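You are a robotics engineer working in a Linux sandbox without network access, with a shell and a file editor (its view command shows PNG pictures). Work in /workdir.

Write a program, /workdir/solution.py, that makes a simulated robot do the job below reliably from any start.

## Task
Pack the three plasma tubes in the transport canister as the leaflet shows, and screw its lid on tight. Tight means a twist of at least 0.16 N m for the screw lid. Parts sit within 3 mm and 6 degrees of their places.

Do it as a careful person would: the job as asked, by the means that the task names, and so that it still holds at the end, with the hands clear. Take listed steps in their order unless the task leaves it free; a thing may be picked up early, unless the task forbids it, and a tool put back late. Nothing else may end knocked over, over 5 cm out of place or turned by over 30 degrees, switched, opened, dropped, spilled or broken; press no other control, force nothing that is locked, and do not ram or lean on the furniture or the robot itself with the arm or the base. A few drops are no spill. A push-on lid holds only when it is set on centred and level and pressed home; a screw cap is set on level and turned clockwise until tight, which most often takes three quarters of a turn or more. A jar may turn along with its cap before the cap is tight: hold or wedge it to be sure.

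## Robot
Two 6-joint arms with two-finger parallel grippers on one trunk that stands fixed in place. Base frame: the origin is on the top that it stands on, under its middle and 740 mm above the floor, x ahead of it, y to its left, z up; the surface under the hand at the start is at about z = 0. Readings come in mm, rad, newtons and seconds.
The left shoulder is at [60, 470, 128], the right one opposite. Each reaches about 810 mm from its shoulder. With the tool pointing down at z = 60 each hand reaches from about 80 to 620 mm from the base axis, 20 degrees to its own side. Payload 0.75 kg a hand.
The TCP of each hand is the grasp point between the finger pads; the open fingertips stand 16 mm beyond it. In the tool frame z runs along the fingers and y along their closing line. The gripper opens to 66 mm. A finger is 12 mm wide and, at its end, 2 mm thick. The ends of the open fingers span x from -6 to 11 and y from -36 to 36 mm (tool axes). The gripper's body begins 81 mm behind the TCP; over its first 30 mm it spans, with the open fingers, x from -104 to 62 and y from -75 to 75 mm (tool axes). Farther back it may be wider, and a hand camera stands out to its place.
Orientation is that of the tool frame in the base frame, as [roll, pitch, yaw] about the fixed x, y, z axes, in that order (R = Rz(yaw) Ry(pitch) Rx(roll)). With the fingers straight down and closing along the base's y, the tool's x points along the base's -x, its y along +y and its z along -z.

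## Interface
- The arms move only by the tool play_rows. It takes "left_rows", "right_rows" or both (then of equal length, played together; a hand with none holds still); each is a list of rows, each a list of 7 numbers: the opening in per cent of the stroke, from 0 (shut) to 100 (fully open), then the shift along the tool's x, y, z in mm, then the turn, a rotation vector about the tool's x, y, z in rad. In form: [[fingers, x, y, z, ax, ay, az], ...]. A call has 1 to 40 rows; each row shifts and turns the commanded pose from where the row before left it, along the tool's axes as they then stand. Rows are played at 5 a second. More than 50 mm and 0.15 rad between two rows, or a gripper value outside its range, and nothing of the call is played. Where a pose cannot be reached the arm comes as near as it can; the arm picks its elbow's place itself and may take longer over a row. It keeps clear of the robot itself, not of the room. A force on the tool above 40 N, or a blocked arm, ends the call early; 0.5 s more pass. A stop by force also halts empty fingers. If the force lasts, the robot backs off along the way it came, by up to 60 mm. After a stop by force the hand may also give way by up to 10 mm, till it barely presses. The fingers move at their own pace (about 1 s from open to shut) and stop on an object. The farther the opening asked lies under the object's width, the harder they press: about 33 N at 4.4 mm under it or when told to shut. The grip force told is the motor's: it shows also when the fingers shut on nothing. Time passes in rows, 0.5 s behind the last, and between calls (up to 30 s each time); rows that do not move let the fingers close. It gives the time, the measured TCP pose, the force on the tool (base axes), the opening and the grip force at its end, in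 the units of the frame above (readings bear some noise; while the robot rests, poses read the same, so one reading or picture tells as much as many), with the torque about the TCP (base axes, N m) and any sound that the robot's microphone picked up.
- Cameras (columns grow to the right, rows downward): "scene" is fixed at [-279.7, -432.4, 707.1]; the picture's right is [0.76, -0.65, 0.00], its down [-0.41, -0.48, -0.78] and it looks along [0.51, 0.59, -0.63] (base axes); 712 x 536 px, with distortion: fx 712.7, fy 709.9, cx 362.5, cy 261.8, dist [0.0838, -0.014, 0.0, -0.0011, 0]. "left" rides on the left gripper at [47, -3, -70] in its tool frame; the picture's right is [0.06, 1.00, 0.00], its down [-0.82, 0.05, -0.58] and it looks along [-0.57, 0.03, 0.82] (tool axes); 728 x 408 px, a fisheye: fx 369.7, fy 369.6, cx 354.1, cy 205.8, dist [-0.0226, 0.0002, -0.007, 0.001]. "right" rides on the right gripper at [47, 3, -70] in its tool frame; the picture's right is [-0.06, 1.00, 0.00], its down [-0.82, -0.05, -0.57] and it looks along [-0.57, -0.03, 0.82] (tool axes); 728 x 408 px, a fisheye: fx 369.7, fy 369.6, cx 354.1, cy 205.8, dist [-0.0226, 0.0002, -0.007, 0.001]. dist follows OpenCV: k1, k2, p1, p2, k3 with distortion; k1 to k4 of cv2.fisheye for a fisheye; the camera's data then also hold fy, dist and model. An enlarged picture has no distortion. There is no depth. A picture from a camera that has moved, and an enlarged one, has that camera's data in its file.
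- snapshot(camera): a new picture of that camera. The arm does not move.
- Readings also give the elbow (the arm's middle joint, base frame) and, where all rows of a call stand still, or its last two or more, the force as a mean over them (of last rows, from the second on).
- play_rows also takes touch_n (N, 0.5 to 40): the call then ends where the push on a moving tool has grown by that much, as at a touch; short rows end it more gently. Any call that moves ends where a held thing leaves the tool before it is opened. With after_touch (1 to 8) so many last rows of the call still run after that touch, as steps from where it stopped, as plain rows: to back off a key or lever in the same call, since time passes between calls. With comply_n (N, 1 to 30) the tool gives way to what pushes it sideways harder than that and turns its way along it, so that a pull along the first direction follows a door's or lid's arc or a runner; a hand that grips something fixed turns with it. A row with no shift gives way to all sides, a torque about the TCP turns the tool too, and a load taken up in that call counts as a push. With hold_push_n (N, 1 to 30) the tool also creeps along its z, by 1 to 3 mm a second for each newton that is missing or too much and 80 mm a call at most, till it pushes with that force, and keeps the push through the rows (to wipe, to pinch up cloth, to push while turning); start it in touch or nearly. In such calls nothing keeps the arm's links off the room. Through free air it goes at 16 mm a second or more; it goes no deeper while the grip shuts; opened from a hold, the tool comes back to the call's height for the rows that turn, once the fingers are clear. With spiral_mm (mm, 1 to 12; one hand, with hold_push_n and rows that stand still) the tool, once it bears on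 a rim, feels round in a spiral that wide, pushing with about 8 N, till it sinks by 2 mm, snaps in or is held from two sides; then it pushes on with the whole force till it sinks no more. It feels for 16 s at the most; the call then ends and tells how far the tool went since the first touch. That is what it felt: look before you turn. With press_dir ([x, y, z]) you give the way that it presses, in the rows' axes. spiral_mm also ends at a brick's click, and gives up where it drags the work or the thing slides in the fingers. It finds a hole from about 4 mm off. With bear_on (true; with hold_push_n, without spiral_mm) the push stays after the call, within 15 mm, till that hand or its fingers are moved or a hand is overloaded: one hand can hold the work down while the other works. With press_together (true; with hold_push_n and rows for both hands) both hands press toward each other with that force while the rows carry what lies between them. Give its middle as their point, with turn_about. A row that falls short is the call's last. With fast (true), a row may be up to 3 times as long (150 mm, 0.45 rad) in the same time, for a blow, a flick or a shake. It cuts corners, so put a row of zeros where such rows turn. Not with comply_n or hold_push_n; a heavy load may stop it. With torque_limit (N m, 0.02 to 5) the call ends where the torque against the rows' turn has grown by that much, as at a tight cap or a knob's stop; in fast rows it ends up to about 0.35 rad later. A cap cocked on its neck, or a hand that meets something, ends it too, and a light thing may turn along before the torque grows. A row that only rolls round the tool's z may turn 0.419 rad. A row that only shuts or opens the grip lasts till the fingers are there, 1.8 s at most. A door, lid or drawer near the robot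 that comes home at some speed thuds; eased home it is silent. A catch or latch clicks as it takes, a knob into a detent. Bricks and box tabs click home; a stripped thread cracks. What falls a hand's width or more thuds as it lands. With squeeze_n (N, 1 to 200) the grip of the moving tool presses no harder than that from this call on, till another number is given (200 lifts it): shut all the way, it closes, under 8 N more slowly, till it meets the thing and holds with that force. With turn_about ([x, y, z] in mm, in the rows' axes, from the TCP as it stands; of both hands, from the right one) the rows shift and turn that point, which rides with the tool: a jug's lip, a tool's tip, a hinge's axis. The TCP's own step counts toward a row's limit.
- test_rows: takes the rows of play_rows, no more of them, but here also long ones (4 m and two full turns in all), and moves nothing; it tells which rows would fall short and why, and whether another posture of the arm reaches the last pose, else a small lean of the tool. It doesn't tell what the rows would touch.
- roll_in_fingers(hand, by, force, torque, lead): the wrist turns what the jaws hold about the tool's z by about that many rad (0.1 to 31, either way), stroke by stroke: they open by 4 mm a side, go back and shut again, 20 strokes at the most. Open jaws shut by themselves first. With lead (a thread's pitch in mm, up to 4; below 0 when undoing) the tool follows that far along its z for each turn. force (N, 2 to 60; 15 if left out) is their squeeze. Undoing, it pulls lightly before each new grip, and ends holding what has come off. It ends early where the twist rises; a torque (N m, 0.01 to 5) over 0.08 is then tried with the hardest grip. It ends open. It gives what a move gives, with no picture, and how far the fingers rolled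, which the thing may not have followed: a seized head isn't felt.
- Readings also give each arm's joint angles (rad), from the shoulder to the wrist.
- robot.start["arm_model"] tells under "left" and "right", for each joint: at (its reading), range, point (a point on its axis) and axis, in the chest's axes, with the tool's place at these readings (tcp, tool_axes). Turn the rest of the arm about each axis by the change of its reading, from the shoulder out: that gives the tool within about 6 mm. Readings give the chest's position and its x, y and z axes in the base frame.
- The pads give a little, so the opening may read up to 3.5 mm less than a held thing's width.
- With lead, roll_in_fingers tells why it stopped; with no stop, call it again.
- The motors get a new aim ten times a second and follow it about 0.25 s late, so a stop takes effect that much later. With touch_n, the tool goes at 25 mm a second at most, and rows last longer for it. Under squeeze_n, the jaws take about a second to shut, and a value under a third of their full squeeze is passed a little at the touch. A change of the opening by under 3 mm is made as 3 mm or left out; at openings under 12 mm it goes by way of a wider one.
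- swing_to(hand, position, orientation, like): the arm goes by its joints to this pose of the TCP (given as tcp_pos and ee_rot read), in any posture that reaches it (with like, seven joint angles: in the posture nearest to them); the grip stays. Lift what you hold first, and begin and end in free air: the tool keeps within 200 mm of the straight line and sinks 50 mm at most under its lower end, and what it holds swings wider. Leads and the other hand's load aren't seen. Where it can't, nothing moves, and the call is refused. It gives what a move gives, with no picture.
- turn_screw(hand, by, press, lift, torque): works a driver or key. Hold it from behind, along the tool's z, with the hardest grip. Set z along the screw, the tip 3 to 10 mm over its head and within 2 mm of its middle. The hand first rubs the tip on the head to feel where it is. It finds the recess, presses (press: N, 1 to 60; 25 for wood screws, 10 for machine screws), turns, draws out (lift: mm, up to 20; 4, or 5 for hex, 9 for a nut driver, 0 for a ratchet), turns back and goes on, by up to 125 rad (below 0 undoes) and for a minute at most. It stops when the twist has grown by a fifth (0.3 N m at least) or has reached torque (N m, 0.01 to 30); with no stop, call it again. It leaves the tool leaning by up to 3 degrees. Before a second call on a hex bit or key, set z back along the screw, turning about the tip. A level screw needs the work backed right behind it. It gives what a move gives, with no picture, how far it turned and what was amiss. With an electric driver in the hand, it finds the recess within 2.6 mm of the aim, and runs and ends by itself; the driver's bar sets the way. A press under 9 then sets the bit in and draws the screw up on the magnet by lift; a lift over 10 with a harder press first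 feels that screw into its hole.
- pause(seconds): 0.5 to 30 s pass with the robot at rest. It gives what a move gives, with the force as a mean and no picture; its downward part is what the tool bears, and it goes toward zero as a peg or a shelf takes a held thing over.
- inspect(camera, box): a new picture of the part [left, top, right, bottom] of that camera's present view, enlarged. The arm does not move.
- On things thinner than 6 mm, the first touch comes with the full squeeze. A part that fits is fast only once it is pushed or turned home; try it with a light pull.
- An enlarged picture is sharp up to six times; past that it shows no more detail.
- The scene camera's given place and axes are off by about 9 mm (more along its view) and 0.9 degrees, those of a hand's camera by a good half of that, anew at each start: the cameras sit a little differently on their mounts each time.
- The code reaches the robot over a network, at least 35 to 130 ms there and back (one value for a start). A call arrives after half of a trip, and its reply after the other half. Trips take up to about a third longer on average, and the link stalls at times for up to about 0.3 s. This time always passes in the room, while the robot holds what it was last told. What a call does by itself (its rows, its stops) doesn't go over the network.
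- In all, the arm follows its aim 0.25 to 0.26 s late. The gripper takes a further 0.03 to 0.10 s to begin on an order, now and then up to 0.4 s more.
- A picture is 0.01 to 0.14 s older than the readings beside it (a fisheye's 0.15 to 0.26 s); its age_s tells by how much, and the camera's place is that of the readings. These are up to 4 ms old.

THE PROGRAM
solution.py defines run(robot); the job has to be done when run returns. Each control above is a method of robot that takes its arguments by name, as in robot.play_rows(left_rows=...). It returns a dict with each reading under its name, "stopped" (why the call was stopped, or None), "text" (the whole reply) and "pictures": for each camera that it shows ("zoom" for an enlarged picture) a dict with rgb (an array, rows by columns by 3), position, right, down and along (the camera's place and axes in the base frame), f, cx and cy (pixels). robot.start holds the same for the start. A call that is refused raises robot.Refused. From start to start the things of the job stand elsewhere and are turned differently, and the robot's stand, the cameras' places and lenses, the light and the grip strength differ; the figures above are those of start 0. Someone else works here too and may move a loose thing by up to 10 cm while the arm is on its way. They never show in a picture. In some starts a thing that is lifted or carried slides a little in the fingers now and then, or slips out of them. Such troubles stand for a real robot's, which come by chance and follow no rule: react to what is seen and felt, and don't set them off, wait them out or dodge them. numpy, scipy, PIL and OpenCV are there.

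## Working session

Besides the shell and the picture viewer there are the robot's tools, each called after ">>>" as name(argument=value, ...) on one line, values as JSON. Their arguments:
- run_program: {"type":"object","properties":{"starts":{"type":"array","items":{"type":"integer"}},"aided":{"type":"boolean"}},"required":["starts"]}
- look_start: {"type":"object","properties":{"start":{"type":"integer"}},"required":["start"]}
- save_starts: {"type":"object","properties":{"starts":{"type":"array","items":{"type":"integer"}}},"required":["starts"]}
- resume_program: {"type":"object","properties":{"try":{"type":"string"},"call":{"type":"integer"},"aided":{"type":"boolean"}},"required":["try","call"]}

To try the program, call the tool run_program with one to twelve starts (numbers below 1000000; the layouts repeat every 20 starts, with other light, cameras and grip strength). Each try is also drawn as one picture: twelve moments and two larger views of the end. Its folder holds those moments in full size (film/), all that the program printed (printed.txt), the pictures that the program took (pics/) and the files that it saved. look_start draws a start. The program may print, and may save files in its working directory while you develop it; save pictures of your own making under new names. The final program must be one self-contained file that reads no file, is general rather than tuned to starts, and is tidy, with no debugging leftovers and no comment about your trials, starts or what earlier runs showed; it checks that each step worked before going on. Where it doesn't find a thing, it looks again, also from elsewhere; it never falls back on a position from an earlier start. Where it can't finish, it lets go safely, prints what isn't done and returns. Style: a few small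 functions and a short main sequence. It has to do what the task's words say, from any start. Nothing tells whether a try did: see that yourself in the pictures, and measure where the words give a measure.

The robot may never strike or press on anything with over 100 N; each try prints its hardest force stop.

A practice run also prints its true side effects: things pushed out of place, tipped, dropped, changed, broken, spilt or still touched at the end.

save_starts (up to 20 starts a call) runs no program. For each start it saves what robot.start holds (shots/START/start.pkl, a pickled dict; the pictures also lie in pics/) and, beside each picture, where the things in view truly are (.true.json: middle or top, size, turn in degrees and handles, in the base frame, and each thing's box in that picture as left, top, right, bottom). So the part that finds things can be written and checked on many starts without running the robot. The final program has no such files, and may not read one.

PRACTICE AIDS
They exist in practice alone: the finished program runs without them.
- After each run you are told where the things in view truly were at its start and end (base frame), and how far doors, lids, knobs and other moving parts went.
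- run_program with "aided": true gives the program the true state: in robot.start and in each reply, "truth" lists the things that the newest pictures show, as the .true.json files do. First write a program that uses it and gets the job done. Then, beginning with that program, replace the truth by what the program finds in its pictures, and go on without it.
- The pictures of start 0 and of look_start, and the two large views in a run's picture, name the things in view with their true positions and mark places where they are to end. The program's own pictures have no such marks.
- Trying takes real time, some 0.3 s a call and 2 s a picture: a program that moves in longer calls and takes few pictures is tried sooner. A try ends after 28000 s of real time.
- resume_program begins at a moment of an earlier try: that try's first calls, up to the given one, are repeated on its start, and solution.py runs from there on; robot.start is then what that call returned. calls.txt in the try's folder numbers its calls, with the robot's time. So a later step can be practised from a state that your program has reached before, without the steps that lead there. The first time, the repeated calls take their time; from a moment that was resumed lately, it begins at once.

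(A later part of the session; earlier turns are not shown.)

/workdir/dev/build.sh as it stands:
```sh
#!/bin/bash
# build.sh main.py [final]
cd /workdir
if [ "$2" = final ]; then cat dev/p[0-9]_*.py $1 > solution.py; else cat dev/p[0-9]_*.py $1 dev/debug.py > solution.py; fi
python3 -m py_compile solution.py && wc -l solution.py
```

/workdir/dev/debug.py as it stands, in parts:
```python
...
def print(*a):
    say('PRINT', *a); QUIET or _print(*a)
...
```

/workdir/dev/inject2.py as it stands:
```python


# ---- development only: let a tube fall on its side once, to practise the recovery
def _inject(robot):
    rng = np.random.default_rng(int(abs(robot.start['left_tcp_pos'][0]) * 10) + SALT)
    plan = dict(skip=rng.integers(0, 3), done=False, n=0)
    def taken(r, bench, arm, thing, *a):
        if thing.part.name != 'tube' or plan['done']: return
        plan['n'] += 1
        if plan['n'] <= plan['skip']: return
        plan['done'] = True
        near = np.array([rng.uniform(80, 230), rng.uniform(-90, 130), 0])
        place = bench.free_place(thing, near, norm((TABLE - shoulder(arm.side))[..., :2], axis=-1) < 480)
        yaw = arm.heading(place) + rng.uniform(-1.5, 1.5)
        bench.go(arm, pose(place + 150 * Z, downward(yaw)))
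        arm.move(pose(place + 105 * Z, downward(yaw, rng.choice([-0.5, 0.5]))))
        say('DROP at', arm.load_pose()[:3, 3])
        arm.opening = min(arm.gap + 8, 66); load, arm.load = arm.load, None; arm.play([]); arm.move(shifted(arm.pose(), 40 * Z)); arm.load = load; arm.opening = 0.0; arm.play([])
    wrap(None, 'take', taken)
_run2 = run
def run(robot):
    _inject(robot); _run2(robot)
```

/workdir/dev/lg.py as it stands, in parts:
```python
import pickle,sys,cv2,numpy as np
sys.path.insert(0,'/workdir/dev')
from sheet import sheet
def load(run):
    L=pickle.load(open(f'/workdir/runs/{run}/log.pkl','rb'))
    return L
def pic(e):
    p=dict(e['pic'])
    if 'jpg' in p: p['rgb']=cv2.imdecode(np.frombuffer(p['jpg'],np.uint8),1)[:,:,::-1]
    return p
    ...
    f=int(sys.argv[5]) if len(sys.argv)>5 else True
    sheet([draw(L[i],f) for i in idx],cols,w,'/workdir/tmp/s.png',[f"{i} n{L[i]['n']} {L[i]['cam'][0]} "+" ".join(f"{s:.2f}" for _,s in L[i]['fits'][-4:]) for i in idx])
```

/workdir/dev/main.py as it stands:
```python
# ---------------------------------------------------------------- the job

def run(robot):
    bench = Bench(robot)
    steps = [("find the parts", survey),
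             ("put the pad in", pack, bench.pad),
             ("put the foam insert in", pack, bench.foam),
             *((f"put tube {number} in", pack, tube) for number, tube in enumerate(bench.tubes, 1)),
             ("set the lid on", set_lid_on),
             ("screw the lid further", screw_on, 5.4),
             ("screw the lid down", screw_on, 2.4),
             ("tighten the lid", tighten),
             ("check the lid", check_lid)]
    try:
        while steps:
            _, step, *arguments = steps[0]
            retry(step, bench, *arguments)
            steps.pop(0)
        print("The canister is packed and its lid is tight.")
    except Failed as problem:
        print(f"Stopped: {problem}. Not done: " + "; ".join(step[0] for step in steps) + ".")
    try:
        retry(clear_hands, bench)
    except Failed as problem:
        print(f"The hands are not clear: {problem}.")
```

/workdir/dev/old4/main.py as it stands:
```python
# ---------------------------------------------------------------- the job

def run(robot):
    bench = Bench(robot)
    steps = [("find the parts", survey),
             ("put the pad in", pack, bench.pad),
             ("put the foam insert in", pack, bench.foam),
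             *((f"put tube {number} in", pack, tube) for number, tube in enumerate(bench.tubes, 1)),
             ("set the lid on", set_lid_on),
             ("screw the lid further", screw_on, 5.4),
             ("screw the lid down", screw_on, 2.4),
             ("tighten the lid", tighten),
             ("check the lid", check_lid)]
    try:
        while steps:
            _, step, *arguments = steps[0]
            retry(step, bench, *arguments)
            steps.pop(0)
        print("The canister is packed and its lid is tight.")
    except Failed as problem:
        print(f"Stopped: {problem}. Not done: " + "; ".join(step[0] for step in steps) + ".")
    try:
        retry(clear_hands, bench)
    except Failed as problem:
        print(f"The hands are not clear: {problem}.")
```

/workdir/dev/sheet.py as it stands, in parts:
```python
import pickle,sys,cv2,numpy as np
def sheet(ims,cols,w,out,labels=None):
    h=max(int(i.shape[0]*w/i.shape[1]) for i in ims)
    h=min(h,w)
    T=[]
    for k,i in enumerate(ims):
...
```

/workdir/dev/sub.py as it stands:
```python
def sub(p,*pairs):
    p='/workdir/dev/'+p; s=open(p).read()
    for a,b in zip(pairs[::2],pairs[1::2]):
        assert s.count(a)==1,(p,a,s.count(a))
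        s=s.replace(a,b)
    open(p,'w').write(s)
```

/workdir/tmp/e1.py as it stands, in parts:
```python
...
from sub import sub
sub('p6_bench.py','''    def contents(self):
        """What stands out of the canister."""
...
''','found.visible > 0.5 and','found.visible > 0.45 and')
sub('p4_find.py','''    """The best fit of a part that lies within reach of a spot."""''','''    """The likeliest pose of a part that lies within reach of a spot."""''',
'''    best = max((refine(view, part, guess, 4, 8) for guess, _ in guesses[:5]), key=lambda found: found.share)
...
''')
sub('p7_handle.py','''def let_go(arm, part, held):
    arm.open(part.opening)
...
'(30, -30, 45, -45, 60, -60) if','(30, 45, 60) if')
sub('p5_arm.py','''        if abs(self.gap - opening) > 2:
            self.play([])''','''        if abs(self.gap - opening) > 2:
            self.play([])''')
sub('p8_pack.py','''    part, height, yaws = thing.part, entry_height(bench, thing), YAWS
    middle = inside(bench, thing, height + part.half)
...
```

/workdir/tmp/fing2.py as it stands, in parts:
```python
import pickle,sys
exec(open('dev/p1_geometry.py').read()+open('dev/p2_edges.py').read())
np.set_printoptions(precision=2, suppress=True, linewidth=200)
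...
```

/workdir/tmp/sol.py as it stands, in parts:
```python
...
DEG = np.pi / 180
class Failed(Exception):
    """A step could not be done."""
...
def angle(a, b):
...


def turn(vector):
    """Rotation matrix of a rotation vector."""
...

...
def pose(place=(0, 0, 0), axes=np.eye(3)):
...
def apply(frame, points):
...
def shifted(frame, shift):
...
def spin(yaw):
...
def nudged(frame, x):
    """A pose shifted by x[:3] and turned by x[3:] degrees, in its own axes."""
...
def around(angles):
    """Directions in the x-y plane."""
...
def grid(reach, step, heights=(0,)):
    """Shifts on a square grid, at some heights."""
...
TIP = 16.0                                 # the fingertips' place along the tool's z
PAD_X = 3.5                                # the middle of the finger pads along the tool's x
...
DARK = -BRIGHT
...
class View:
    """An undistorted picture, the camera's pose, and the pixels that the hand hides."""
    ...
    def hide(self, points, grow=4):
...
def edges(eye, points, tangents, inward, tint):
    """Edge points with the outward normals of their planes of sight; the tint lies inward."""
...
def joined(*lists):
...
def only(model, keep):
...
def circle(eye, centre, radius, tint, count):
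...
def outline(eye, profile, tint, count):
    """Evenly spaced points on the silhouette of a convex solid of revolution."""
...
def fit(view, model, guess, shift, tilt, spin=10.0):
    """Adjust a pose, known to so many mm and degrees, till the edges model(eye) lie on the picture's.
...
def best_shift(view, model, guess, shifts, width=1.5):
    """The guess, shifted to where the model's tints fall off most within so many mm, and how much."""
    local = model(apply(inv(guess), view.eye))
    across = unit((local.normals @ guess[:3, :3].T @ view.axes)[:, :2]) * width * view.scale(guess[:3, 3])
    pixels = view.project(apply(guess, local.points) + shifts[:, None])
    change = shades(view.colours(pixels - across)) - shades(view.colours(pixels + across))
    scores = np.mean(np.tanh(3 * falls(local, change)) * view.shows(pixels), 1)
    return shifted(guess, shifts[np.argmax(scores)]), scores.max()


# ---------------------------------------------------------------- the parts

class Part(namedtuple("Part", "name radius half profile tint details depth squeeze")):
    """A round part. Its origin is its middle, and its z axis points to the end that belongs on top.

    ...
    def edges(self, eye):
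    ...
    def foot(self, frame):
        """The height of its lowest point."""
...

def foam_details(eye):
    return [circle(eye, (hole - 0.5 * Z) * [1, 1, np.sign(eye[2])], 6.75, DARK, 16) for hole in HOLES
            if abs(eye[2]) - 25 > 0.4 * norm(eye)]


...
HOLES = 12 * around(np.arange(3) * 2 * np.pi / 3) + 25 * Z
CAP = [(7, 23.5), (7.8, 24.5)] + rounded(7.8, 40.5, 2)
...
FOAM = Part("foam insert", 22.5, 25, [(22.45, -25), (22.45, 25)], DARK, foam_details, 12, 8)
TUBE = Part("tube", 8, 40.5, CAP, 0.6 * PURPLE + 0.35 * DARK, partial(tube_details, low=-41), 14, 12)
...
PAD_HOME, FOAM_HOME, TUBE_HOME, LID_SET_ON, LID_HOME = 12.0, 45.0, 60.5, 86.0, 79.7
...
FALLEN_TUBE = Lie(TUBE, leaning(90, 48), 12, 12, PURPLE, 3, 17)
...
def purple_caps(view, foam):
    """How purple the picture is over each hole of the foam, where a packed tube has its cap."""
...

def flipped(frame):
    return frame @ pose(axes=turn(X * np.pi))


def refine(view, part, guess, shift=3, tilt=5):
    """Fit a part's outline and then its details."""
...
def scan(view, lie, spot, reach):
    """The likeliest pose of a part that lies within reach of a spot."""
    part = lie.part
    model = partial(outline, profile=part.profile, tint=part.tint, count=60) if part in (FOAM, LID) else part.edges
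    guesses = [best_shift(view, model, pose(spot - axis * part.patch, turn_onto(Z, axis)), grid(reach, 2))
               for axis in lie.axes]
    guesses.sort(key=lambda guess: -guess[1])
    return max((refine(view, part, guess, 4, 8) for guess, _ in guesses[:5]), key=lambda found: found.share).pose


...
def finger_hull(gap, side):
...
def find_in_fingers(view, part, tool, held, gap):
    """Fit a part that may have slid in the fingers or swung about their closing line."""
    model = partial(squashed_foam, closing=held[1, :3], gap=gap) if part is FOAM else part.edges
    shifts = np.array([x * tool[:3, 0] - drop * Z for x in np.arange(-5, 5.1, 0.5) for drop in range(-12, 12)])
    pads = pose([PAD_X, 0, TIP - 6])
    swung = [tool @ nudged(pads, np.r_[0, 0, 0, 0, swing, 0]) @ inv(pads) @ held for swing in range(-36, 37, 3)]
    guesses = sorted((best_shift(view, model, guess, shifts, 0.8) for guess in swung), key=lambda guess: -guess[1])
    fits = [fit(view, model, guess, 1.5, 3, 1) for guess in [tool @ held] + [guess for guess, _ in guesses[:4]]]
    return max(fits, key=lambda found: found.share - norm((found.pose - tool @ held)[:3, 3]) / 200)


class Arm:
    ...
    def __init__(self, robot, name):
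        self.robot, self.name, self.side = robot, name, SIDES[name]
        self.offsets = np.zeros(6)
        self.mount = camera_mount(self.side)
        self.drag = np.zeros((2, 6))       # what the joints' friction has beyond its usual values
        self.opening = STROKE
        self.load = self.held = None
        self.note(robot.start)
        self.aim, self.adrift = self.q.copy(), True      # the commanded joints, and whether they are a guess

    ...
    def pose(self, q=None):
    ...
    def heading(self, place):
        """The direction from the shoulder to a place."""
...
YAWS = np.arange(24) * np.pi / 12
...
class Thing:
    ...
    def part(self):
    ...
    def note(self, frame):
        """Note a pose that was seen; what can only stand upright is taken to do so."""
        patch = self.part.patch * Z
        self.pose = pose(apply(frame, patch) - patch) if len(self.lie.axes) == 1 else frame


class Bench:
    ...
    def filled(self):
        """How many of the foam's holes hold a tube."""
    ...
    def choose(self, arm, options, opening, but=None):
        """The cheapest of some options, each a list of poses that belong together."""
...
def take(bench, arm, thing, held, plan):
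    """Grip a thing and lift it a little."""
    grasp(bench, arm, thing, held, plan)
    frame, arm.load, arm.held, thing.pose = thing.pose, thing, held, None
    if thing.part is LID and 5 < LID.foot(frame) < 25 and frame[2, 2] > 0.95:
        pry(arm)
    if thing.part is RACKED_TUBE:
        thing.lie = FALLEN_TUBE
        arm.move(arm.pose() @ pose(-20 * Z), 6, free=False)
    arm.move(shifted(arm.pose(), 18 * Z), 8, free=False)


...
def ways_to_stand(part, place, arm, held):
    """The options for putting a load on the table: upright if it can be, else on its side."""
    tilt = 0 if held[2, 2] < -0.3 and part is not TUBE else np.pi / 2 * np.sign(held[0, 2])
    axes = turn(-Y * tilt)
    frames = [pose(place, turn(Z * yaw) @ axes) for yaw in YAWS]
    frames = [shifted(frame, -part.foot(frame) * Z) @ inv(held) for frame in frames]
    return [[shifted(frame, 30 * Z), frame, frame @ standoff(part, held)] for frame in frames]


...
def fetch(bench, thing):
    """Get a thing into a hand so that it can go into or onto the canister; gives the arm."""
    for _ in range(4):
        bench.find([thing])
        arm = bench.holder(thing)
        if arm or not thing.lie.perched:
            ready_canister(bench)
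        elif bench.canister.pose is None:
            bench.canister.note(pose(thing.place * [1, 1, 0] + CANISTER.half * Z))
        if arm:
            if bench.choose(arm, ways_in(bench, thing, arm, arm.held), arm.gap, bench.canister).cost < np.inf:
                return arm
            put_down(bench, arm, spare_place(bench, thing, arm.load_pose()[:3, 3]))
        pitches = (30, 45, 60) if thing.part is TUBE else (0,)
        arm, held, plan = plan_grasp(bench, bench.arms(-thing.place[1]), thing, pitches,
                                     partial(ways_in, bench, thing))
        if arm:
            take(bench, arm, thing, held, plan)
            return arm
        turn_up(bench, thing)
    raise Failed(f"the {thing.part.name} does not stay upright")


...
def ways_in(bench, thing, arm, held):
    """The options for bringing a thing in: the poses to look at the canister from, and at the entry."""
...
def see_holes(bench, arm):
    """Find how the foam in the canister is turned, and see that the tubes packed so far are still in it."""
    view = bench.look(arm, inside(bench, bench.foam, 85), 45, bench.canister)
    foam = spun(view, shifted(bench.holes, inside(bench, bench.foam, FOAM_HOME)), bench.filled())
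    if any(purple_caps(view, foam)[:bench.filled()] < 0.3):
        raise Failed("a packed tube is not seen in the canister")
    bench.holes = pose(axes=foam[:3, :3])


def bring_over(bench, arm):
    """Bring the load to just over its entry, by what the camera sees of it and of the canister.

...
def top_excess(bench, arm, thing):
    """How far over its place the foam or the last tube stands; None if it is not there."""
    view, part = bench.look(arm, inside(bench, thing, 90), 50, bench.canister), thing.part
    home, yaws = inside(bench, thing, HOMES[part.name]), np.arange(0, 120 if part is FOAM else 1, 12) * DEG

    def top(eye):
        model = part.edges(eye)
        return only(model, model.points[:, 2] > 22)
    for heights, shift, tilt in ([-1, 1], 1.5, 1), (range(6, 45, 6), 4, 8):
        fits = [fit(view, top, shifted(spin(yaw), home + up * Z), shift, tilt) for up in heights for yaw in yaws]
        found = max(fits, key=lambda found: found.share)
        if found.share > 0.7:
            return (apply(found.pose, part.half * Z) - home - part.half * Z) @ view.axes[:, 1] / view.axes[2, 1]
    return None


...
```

```bash
cd /workdir; cat > tmp/exc.py <<'EOF'
import sys,re,glob,os,pickle; sys.path[:0]=['/workdir/dev','/workdir/tmp']
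from sol import *
import lg
np.set_printoptions(precision=2, suppress=True, linewidth=200)
def top(eye):
    m=TUBE.edges(eye); return only(m,m.points[:,2]>22)
rows=[]
for r in sorted(glob.glob('/workdir/runs/04[13]_*')):
    run=os.path.basename(r); L=lg.load(run)
    for i,e in enumerate(L):
        if 'args' in e and e['args'][1]==50 and e['step']=='pack' and len(e['fits']) in (2,9):
            view=View(lg.pic(e),e['tool']@e['mount'])
            for side in (1,-1): view.hide(apply(e['tool'],finger_hull(e['gap'],side)))
            home=e['args'][0]+(TUBE_HOME-90)*Z
            for st,(hs,sh,ti) in enumerate((([-1,1],1.5,1),(range(6,45,6),4,8))):
                f=max((fit(view,top,pose(home+u*Z),sh,ti) for u in hs),key=lambda f:f.share)
                if f.share>0.7: break
            cap=apply(f.pose,TUBE.patch*Z)
            rows.append((st,f.share,norm((cap-home)[:2]),f.pose[2,3]-home[2],np.degrees(angle(f.pose[:3,2],Z))))
            if st and f.share>0.6: print(run,i,np.array(rows[-1]))
rows=np.array(rows); g=rows[rows[:,0]==0]; print(len(g),np.percentile(g,[0,5,50,95,100],axis=0))
EOF
python3 tmp/exc.py
```

```text
043_start21 55 [ 1.    0.61  6.41 45.08  9.21]
043_start21 57 [ 1.    0.92 18.49  1.16 10.81]
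043_start21 59 [ 1.    0.79 18.32  1.81 14.22]
043_start21 63 [ 1.    0.94 18.05  2.55  8.91]
043_start26 52 [ 1.    0.94 18.31  0.21 12.19]
043_start26 56 [ 1.    0.94 17.7   1.15 11.85]
043_start26 60 [ 1.    0.77 16.45  2.02 15.34]
043_start26 64 [ 1.    0.95 18.66 -0.49  9.98]
043_start26 68 [ 1.    0.94 18.27  0.36  9.88]
043_start26 72 [ 1.    0.88 17.35  1.35 12.27]
043_start26 76 [ 1.    0.77 15.99  2.6  13.43]
043_start26 80 [ 1.    0.8  16.78  1.85 14.19]
043_start27 68 [ 1.    0.99 17.95  0.63  7.5 ]
043_start27 72 [ 1.    0.99 18.21  0.65  6.07]
043_start27 76 [ 1.    0.91 18.58  0.28 10.86]
043_start27 84 [ 1.    0.99 19.66 -0.94  9.2 ]
043_start27 88 [ 1.    0.98 17.42  1.72  6.94]
043_start27 92 [ 1.    0.94 18.51  0.41 10.59]
043_start29 56 [ 1.    0.96 18.86  0.94 10.32]
043_start29 58 [ 1.    0.96 18.68  0.05  8.35]
043_start32 61 [ 1.    0.94 19.43  0.98 12.22]
043_start32 63 [ 1.    0.83 18.15 -0.78  9.71]
043_start35 52 [ 1.    0.77 18.8   1.72 15.21]
49 [[ 0.    0.78  0.14 -2.35  0.05]
 [ 0.    0.91  0.54 -1.37  0.07]
 [ 0.    0.98  1.51 -0.14  0.26]
 [ 0.    0.99  2.65  0.92  0.54]
 [ 0.    1.    3.07  1.52  0.8 ]]
```

```bash
cd /workdir/dev; python3 - <<'EOF'
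from sub import sub
sub('p5_arm.py',
'''    shifts = np.array([x * tool[:3, 0] - drop * Z for x in np.arange(-5, 5.1, 0.5) for drop in range(-12, 12)])
    pads = pose([PAD_X, 0, TIP - 6])
    swung = [tool @ nudged(pads, np.r_[0, 0, 0, 0, swing, 0]) @ inv(pads) @ held for swing in range(-36, 37, 3)]
    guesses = sorted((best_shift(view, model, guess, shifts, 0.8) for guess in swung), key=lambda guess: -guess[1])
    fits = [fit(view, model, guess, 1.5, 3, 1) for guess in [tool @ held] + [guess for guess, _ in guesses[:4]]]
''',
'''    pads, guesses = pose([PAD_X, 0, TIP - 6]), [tool @ held]
    swung = [tool @ nudged(pads, np.r_[0, 0, 0, 0, swing, 0]) @ inv(pads) @ held for swing in range(-36, 37, 3)]
    for reach in 5, 12:
        shifts = np.mgrid[-reach:reach:0.5, 0:1, -reach:2 * reach].reshape(3, -1).T @ tool[:3, :3].T
        guesses += likeliest([best_shift(view, model, guess, shifts, 0.8) for guess in swung], 4)
    fits = [fit(view, model, guess, 1.5, 3, 1) for guess in guesses]
''',
'''        self.load = self.held = None
''', '''        self.load = self.held = None
        self.attempts = 0                  # to bring the load in with the present grip
''')
sub('p2_edges.py', '''    return shifted(guess, shifts[np.argmax(scores)]), scores.max()
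''', '''    return shifted(guess, shifts[np.argmax(scores)]), scores.max()


def likeliest(scored, count):
    """The best few of some poses with scores."""
    return [guess for guess, _ in sorted(scored, key=lambda pair: -pair[1])[:count]]
''')
sub('p4_find.py', '''    guesses.sort(key=lambda guess: -guess[1])
    return max((refine(view, part, guess, 4, 8) for guess, _ in guesses[:5]), key=lambda found: found.share).pose
''', '''    return max((refine(view, part, guess, 4, 8) for guess in likeliest(guesses, 5)), key=lambda found: found.share).pose
''',
'''def flipped(frame):''', '''def packed_edges(eye, filled):
    """The edges of the foam's free holes, and of the caps over its filled ones."""
    middles = HOLES[:filled] + (TUBE_HOME - FOAM_HOME - FOAM.half) * Z
    caps = [outline(eye - middle, CAP, TUBE.tint, 30) for middle in middles]
    caps = [cap._replace(points=cap.points + middle) for cap, middle in zip(caps, middles)]
    return joined(*caps, *foam_holes(eye)[filled:])


def flipped(frame):''')
sub('p3_parts.py', '''def foam_details(eye):
    return [circle(eye, (hole - 0.5 * Z) * [1, 1, np.sign(eye[2])], 6.75, DARK, 16) for hole in HOLES
            if abs(eye[2]) - 25 > 0.4 * norm(eye)]
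''', '''def foam_holes(eye):
    return [circle(eye, (hole - 0.5 * Z) * [1, 1, np.sign(eye[2])], 6.75, DARK, 16) for hole in HOLES]


def foam_details(eye):
    return foam_holes(eye) if abs(eye[2]) - 25 > 0.4 * norm(eye) else []
''')
sub('p8_pack.py',
'''    if any(purple_caps(view, foam)[:bench.filled()] < 0.3):
        raise Failed("a packed tube is not seen in the canister")
    bench.holes = pose(axes=foam[:3, :3])
''',
'''    if any(purple_caps(view, foam)[:bench.filled()] < 0.3):
        raise Failed("a packed tube is not seen in the canister")
    model = partial(packed_edges, filled=bench.filled())
    guesses = [best_shift(view, model, foam @ spin(a * DEG), grid(1.5, 0.75), 0.8) for a in range(-30, 31, 2)]
    found = fit(view, model, likeliest(guesses, 1)[0], 1.5, 1, 5).pose
    bench.holes = spin(np.arctan2(found[1, 0], found[0, 0]))
''',
'''        found = max(fits, key=lambda found: found.share)
        if found.share > 0.7:
            return (apply(found.pose, part.half * Z) - home - part.half * Z) @ view.axes[:, 1] / view.axes[2, 1]
''',
'''        found = max(fits, key=lambda found: found.share)
        off = apply(found.pose, part.half * Z) - home - part.half * Z
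        if found.share > 0.7 and norm(off[:2]) < 10:       # not the tube beside it
            return off @ view.axes[:, 1] / view.axes[2, 1]
''')
sub('p6_bench.py', '''        """Note a pose that was seen; what can only stand upright is taken to do so."""
        patch = self.part.patch * Z
        self.pose = pose(apply(frame, patch) - patch) if len(self.lie.axes) == 1 else frame
''', '''        """Note a pose that was seen. What can only stand upright is taken to do so; a fallen tube lies on the table."""
        patch = self.part.patch * Z
        self.pose = pose(apply(frame, patch) - patch) if len(self.lie.axes) == 1 else frame
        if self.lie is FALLEN_TUBE:
            self.pose = shifted(frame, max(TUBE.radius - apply(frame, patch)[2], 0) * Z)
''')
sub('p7_handle.py',
'''    frame, arm.load, arm.held, thing.pose = thing.pose, thing, held, None
''', '''    frame, thing.pose = thing.pose, None
    arm.load, arm.held, arm.attempts = thing, held, 0
''',
'''    """The options for putting a load on the table: upright if it can be, else on its side."""
    tilt = 0 if held[2, 2] < -0.3 and part is not TUBE else np.pi / 2 * np.sign(held[0, 2])
    axes = turn(-Y * tilt)
    frames = [pose(place, turn(Z * yaw) @ axes) for yaw in YAWS]
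    frames = [shifted(frame, -part.foot(frame) * Z) @ inv(held) for frame in frames]
''', '''    """The options for putting a load on the table: upright if it can be, a tube with its cap toward the arm."""
    tilt = 0 if held[2, 2] < -0.3 and part is not TUBE else np.pi / 2 * np.sign(held[0, 2])
    frames = [pose(place, turn(Z * yaw) @ turn(-Y * tilt)) for yaw in YAWS]
    frames = [shifted(frame, -part.foot(frame) * Z) @ inv(held) for frame in frames
              if part is not TUBE or frame[:3, 2] @ around(arm.heading(place)) < -0.5]
''',
'''        if arm:
            if bench.choose(arm, ways_in(bench, thing, arm, arm.held), arm.gap, bench.canister).cost < np.inf:
                return arm
''', '''        if arm:
            arm.attempts += 1
            options = ways_in(bench, thing, arm, arm.held)
            if arm.attempts < 4 and bench.choose(arm, options, arm.gap, bench.canister).cost < np.inf:
                return arm
''', 'times=8', 'times=10')
EOF
cd ..; dev/build.sh dev/main.py final; cp solution.py tmp/sol.py; grep -n "np.sign(held" dev/p7_handle.py
```

```text
1652 solution.py
139:    tilt = 0 if held[2, 2] < -0.3 and part is not TUBE else np.pi / 2 * np.sign(held[0, 2])
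```

```bash
cd /workdir/dev; python3 - <<'EOF'
from sub import sub
sub('p7_handle.py',
'''    """The options for putting a load on the table: upright if it can be, a tube with its cap toward the arm."""
    tilt = 0 if held[2, 2] < -0.3 and part is not TUBE else np.pi / 2 * np.sign(held[0, 2])
    frames = [pose(place, turn(Z * yaw) @ turn(-Y * tilt)) for yaw in YAWS]
    frames = [shifted(frame, -part.foot(frame) * Z) @ inv(held) for frame in frames
              if part is not TUBE or frame[:3, 2] @ around(arm.heading(place)) < -0.5]
''', '''    """The options for putting a load on the table: upright if it can be, else on its side."""
    tilt = 0 if held[2, 2] < (-0.9 if part is TUBE else -0.3) else np.pi / 2 * np.sign(held[0, 2])
    frames = [pose(place, turn(Z * yaw) @ turn(-Y * tilt)) for yaw in YAWS]
    if tilt and part is TUBE:              # it is easiest to take with its cap toward the arm
        frames = [frame for frame in frames if frame[:3, 2] @ around(arm.heading(place)) < -0.5]
    frames = [shifted(frame, -part.foot(frame) * Z) @ inv(held) for frame in frames]
''')
EOF
cd ..; dev/build.sh dev/main.py; cat dev/inject2.py >> solution.py; echo "SALT=0" >> solution.py; python3 -m py_compile solution.py
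```

```text
1739 solution.py
```

>>> run_program(starts=[21,26,27,29,31,32,35,37], aided=true)

```text
start 21: the program ran to its end; ended at 874 s after 425 calls; force stops 0; side effects: none; picture: runs/044_start21/film.png
truly, at the start (base frame, mm): transport canister middle [171.0, -18.0, 31.0], turned -104.0 degrees; absorbent pad middle [112.0, 268.0, 18.0], turned -95.0 degrees; foam insert middle [234.0, 326.0, 25.0], turned 176.0 degrees; plasma tube middle [105.0, 199.0, 51.0], turned -95.0 degrees; plasma tube middle [145.0, 195.0, 51.0], turned -95.0 degrees; plasma tube middle [185.0, 192.0, 51.0], turned -95.0 degrees; screw lid middle [130.0, -248.0, 41.0], turned -73.0 degrees; canister leaflet middle [383.0, 17.0, 133.0], turned -93.0 degrees; lid board middle [126.0, -206.0, 7.0], turned -117.0 degrees; tube board middle [144.0, 235.0, 19.0], turned -95.0 degrees
truly, at the end (base frame, mm): transport canister middle [174.0, -21.0, 31.0], turned -156.0 degrees; foam insert middle [174.0, -22.0, 45.0], turned 144.0 degrees; plasma tube middle [161.0, -20.0, 61.0], turned -23.0 degrees; screw lid middle [174.0, -21.0, 80.0], turned 56.0 degrees; tube board middle [144.0, 235.0, 19.0], turned -95.0 degrees; lid board middle [126.0, -206.0, 7.0], turned -117.0 degrees; canister leaflet middle [383.0, 17.0, 133.0], turned -93.0 degrees
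the tube has left the fingers; looking in the canister
the tube is not in the canister; trying again
The canister is packed and its lid is tight.

start 26: the program ran to its end; ended at 832 s after 392 calls; force stops 0; side effects: none; picture: runs/044_start26/film.png
truly, at the start (base frame, mm): transport canister middle [126.0, -59.0, 31.0], turned -69.0 degrees; absorbent pad middle [21.0, 148.0, 18.0], turned -151.0 degrees; foam insert middle [176.0, 287.0, 30.0], turned -25.0 degrees; plasma tube middle [75.0, 129.0, 51.0], turned -76.0 degrees; plasma tube middle [114.0, 138.0, 51.0], turned -76.0 degrees; plasma tube middle [153.0, 148.0, 51.0], turned -76.0 degrees; screw lid middle [93.0, -288.0, 37.0], turned 121.0 degrees; canister leaflet middle [390.0, -60.0, 133.0], turned -102.0 degrees; tube board middle [100.0, 176.0, 19.0], turned -76.0 degrees; lid board middle [146.0, -245.0, 7.0], turned -94.0 degrees
truly, at the end (base frame, mm): transport canister middle [122.0, -42.0, 31.0], turned -121.0 degrees; foam insert middle [122.0, -42.0, 45.0], turned -80.0 degrees; plasma tube middle [110.0, -44.0, 61.0], turned -143.0 degrees; screw lid middle [122.0, -42.0, 80.0], turned -121.0 degrees; lid board middle [146.0, -245.0, 7.0], turned -94.0 degrees; tube board middle [100.0, 176.0, 19.0], turned -76.0 degrees; canister leaflet middle [390.0, -60.0, 133.0], turned -102.0 degrees
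the tube has left the fingers; looking in the canister
the tube is not in the canister; trying again
The canister is packed and its lid is tight.

start 27: the program ran to its end; ended at 837 s after 370 calls; force stops 0; side effects: none; picture: runs/044_start27/film.png
truly, at the start (base frame, mm): transport canister middle [150.0, -119.0, 31.0], turned -106.0 degrees; absorbent pad middle [67.0, 121.0, 18.0], turned 168.0 degrees; foam insert middle [247.0, 203.0, 25.0], turned -126.0 degrees; plasma tube middle [108.0, 73.0, 51.0], turned -92.0 degrees; plasma tube middle [148.0, 72.0, 51.0], turned -92.0 degrees; plasma tube middle [188.0, 70.0, 51.0], turned -92.0 degrees; screw lid middle [94.0, -244.0, 35.0], turned 95.0 degrees; canister leaflet middle [413.0, -137.0, 133.0], turned -104.0 degrees; tube board middle [144.0, 112.0, 19.0], turned -92.0 degrees; lid board middle [161.0, -302.0, 7.0], turned -96.0 degrees
truly, at the end (base frame, mm): transport canister middle [142.0, -40.0, 31.0], turned -104.0 degrees; absorbent pad middle [143.0, -40.0, 12.0], turned -177.0 degrees; foam insert middle [142.0, -40.0, 45.0], turned -104.0 degrees; plasma tube middle [151.0, -31.0, 61.0], turned -97.0 degrees; plasma tube middle [66.0, -12.0, 7.0], turned -177.0 degrees; plasma tube middle [188.0, 70.0, 51.0], turned -93.0 degrees; screw lid middle [94.0, -244.0, 35.0], turned 95.0 degrees; lid board middle [161.0, -302.0, 7.0], turned -96.0 degrees; tube board middle [145.0, 112.0, 19.0], turned -93.0 degrees; canister leaflet middle [428.0, -140.0, 133.0], turned -104.0 degrees
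the tube has left the fingers; looking in the canister
the tube is not in the canister; trying again
the tube is not in the canister; trying again
no hand gets at the tube; trying again
no hand gets at the tube; trying again
no hand gets at the tube; trying again
no hand gets at the tube; trying again
no hand gets at the tube; trying again
no hand gets at the tube; trying again
no hand gets at the tube; trying again
Stopped: no hand gets at the tube. Not done: put tube 2 in; put tube 3 in; set the lid on; screw the lid further; screw the lid down; tighten the lid; check the lid.

start 29: the program ran to its end; ended at 887 s after 431 calls; force stops 0; side effects: none; picture: runs/044_start29/film.png
truly, at the start (base frame, mm): transport canister middle [193.0, -27.0, 31.0], turned -59.0 degrees; absorbent pad middle [131.0, 274.0, 16.0], turned -120.0 degrees; foam insert middle [206.0, 262.0, 32.0], turned 123.0 degrees; plasma tube middle [55.0, 168.0, 51.0], turned -104.0 degrees; plasma tube middle [94.0, 159.0, 51.0], turned -104.0 degrees; plasma tube middle [133.0, 149.0, 51.0], turned -104.0 degrees; screw lid middle [97.0, -212.0, 35.0], turned 167.0 degrees; canister leaflet middle [411.0, 51.0, 133.0], turned -80.0 degrees; lid board middle [180.0, -197.0, 7.0], turned -118.0 degrees; tube board middle [99.0, 199.0, 19.0], turned -104.0 degrees
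truly, at the end (base frame, mm): transport canister middle [137.0, 23.0, 31.0], turned -113.0 degrees; absorbent pad middle [137.0, 23.0, 12.0], turned 121.0 degrees; foam insert middle [137.0, 23.0, 45.0], turned -4.0 degrees; screw lid middle [137.0, 23.0, 80.0], turned -81.0 degrees; lid board middle [180.0, -197.0, 7.0], turned -118.0 degrees; tube board middle [99.0, 199.0, 19.0], turned -104.0 degrees; canister leaflet middle [411.0, 51.0, 133.0], turned -80.0 degrees
the canister is not where it was; trying again
the pad has left the fingers; looking in the canister
the pad is not in the canister; trying again
the tube has left the fingers; looking in the canister
the tube is not in the canister; trying again
The canister is packed and its lid is tight.

start 31: the program ran to its end; ended at 906 s after 429 calls; force stops 0; side effects: none; picture: runs/044_start31/film.png
truly, at the start (base frame, mm): transport canister middle [88.0, 46.0, 31.0], turned -89.0 degrees; absorbent pad middle [3.0, 279.0, 18.0], turned -17.0 degrees; foam insert middle [189.0, 349.0, 30.0], turned 161.0 degrees; plasma tube middle [50.0, 220.0, 51.0], turned -90.0 degrees; plasma tube middle [90.0, 220.0, 51.0], turned -90.0 degrees; plasma tube middle [130.0, 220.0, 51.0], turned -90.0 degrees; screw lid middle [66.0, -110.0, 41.0], turned 85.0 degrees; canister leaflet middle [355.0, -45.0, 133.0], turned -84.0 degrees
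truly, at the end (base frame, mm): transport canister middle [110.0, 31.0, 31.0], turned -141.0 degrees; foam insert middle [110.0, 31.0, 45.0], turned 53.0 degrees; plasma tube middle [120.0, 23.0, 61.0], turned -76.0 degrees; screw lid middle [110.0, 31.0, 80.0], turned 169.0 degrees; tube board middle [86.0, 260.0, 19.0], turned -90.0 degrees; lid board middle [33.0, -140.0, 7.0], turned -90.0 degrees; canister leaflet middle [355.0, -45.0, 133.0], turned -84.0 degrees
the tube has left the fingers; looking in the canister
the tube is not in the canister; trying again
The canister is packed and its lid is tight.

start 32: the program ran to its end; ended at 533 s after 240 calls; force stops 0; side effects: none; picture: runs/044_start32/film.png
truly, at the start (base frame, mm): transport canister middle [202.0, -77.0, 31.0], turned -88.0 degrees; absorbent pad middle [63.0, 179.0, 18.0], turned -175.0 degrees; foam insert middle [255.0, 224.0, 25.0], turned -41.0 degrees; plasma tube middle [110.0, 120.0, 51.0], turned -91.0 degrees; plasma tube middle [150.0, 120.0, 51.0], turned -91.0 degrees; plasma tube middle [190.0, 119.0, 51.0], turned -91.0 degrees; screw lid middle [171.0, -190.0, 42.0], turned 57.0 degrees; canister leaflet middle [447.0, -103.0, 133.0], turned -85.0 degrees; lid board middle [186.0, -225.0, 7.0], turned -108.0 degrees; tube board middle [145.0, 160.0, 19.0], turned -91.0 degrees
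truly, at the end (base frame, mm): transport canister middle [187.0, -22.0, 31.0], turned -90.0 degrees; foam insert middle [186.0, -22.0, 45.0], turned -45.0 degrees; plasma tube middle [198.0, -25.0, 61.0], turned -77.0 degrees; plasma tube middle [88.0, 34.0, 7.0], turned 66.0 degrees; plasma tube middle [190.0, 119.0, 51.0], turned -91.0 degrees; screw lid middle [173.0, -189.0, 42.0], turned 56.0 degrees; lid board middle [189.0, -225.0, 7.0], turned -110.0 degrees; tube board middle [145.0, 160.0, 19.0], turned -91.0 degrees; canister leaflet middle [447.0, -103.0, 133.0], turned -85.0 degrees
the tube has left the fingers; looking in the canister
the tube is not in the canister; trying again
no hand gets at the tube; trying again
no hand gets at the tube; trying again
no hand gets at the tube; trying again
no hand gets at the tube; trying again
no hand gets at the tube; trying again
no hand gets at the tube; trying again
no hand gets at the tube; trying again
no hand gets at the tube; trying again
Stopped: no hand gets at the tube. Not done: put tube 2 in; put tube 3 in; set the lid on; screw the lid further; screw the lid down; tighten the lid; check the lid.

start 35: the program ran to its end; ended at 1023 s after 484 calls; force stops 0; side effects: none; picture: runs/044_start35/film.png
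truly, at the start (base frame, mm): transport canister middle [143.0, -28.0, 31.0], turned -81.0 degrees; absorbent pad middle [67.0, 139.0, 15.0], turned 108.0 degrees; foam insert middle [229.0, 290.0, 32.0], turned 111.0 degrees; plasma tube middle [128.0, 165.0, 51.0], turned -92.0 degrees; plasma tube middle [168.0, 164.0, 51.0], turned -92.0 degrees; plasma tube middle [208.0, 162.0, 51.0], turned -92.0 degrees; screw lid middle [247.0, -176.0, 30.0], turned 94.0 degrees; canister leaflet middle [438.0, -18.0, 133.0], turned -80.0 degrees; lid board middle [151.0, -171.0, 7.0], turned -88.0 degrees; tube board middle [164.0, 204.0, 19.0], turned -92.0 degrees
truly, at the end (base frame, mm): transport canister middle [141.0, -34.0, 31.0], turned -135.0 degrees; foam insert middle [141.0, -34.0, 45.0], turned 83.0 degrees; plasma tube middle [153.0, -35.0, 61.0], turned -147.0 degrees; plasma tube middle [136.0, -22.0, 61.0], turned 71.0 degrees; plasma tube middle [134.0, -43.0, 61.0], turned -144.0 degrees; screw lid middle [141.0, -34.0, 80.0], turned -67.0 degrees; tube board middle [164.0, 204.0, 19.0], turned -92.0 degrees; lid board middle [151.0, -171.0, 7.0], turned -88.0 degrees
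the pad has left the fingers; looking in the canister
the pad is not in the canister; trying again
the tube has left the fingers; looking in the canister
the tube is not in the canister; trying again
The canister is packed and its lid is tight.

start 37: the program ran to its end; ended at 923 s after 435 calls; force stops 0; side effects: none; picture: runs/044_start37/film.png
truly, at the start (base frame, mm): transport canister middle [207.0, -105.0, 31.0], turned -64.0 degrees; absorbent pad middle [120.0, 122.0, 18.0], turned -80.0 degrees; foam insert middle [212.0, 204.0, 30.0], turned -32.0 degrees; plasma tube middle [132.0, 53.0, 51.0], turned -80.0 degrees; plasma tube middle [172.0, 60.0, 51.0], turned -80.0 degrees; plasma tube middle [211.0, 67.0, 51.0], turned -80.0 degrees; screw lid middle [100.0, -273.0, 37.0], turned 74.0 degrees; canister leaflet middle [387.0, -147.0, 133.0], turned -87.0 degrees; tube board middle [160.0, 99.0, 19.0], turned -80.0 degrees; lid board middle [176.0, -276.0, 7.0], turned -104.0 degrees
truly, at the end (base frame, mm): transport canister middle [164.0, -39.0, 31.0], turned -116.0 degrees; absorbent pad middle [164.0, -39.0, 12.0], turned -122.0 degrees; foam insert middle [164.0, -39.0, 45.0], turned -50.0 degrees; plasma tube middle [175.0, -44.0, 61.0], turned -133.0 degrees; plasma tube middle [161.0, -28.0, 61.0], turned 103.0 degrees; plasma tube middle [154.0, -47.0, 61.0], turned -128.0 degrees; screw lid middle [164.0, -39.0, 80.0], turned -161.0 degrees; lid board middle [176.0, -276.0, 7.0], turned -104.0 degrees; canister leaflet middle [421.0, -141.0, 133.0], turned -92.0 degrees; tube board middle [160.0, 99.0, 19.0], turned -80.0 degrees
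the tube has left the fingers; looking in the canister
the tube is not in the canister; trying again
The canister is packed and its lid is tight.
```

```bash
cd /workdir && ls dev && cat dev/build.sh && dev/build.sh dev/main.py && wc -l solution.py dev/p*.py dev/main.py
```

```text
build.sh
core.py
debug.py
exp0.py
exp_reach.py
exp_reach2.py
fitkin.py
inject.py
inject2.py
kin0.py
layouts.py
lg.py
loads.py
main.py
main_ease.py
main_foam.py
main_lid.py
multi.py
mv.py
old
old3
old4
p1_geometry.py
p2_edges.py
p3_parts.py
p4_find.py
p5_arm.py
p6_bench.py
p7_handle.py
p8_pack.py
plan.py
plot.py
sheet.py
show.sh
sub.py
t_base.py
t_close.py
t_phys.py
t_servo.py
truecam.py
vis0.py
#!/bin/bash
# build.sh main.py [final]
cd /workdir
if [ "$2" = final ]; then cat dev/p[0-9]_*.py $1 > solution.py; else cat dev/p[0-9]_*.py $1 dev/debug.py > solution.py; fi
python3 -m py_compile solution.py && wc -l solution.py
1739 solution.py
  1739 solution.py
   154 dev/p1_geometry.py
   173 dev/p2_edges.py
    77 dev/p3_parts.py
   114 dev/p4_find.py
   271 dev/p5_arm.py
   275 dev/p6_bench.py
   241 dev/p7_handle.py
   323 dev/p8_pack.py
     6 dev/plan.py
    14 dev/plot.py
    25 dev/main.py
  3412 total
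```

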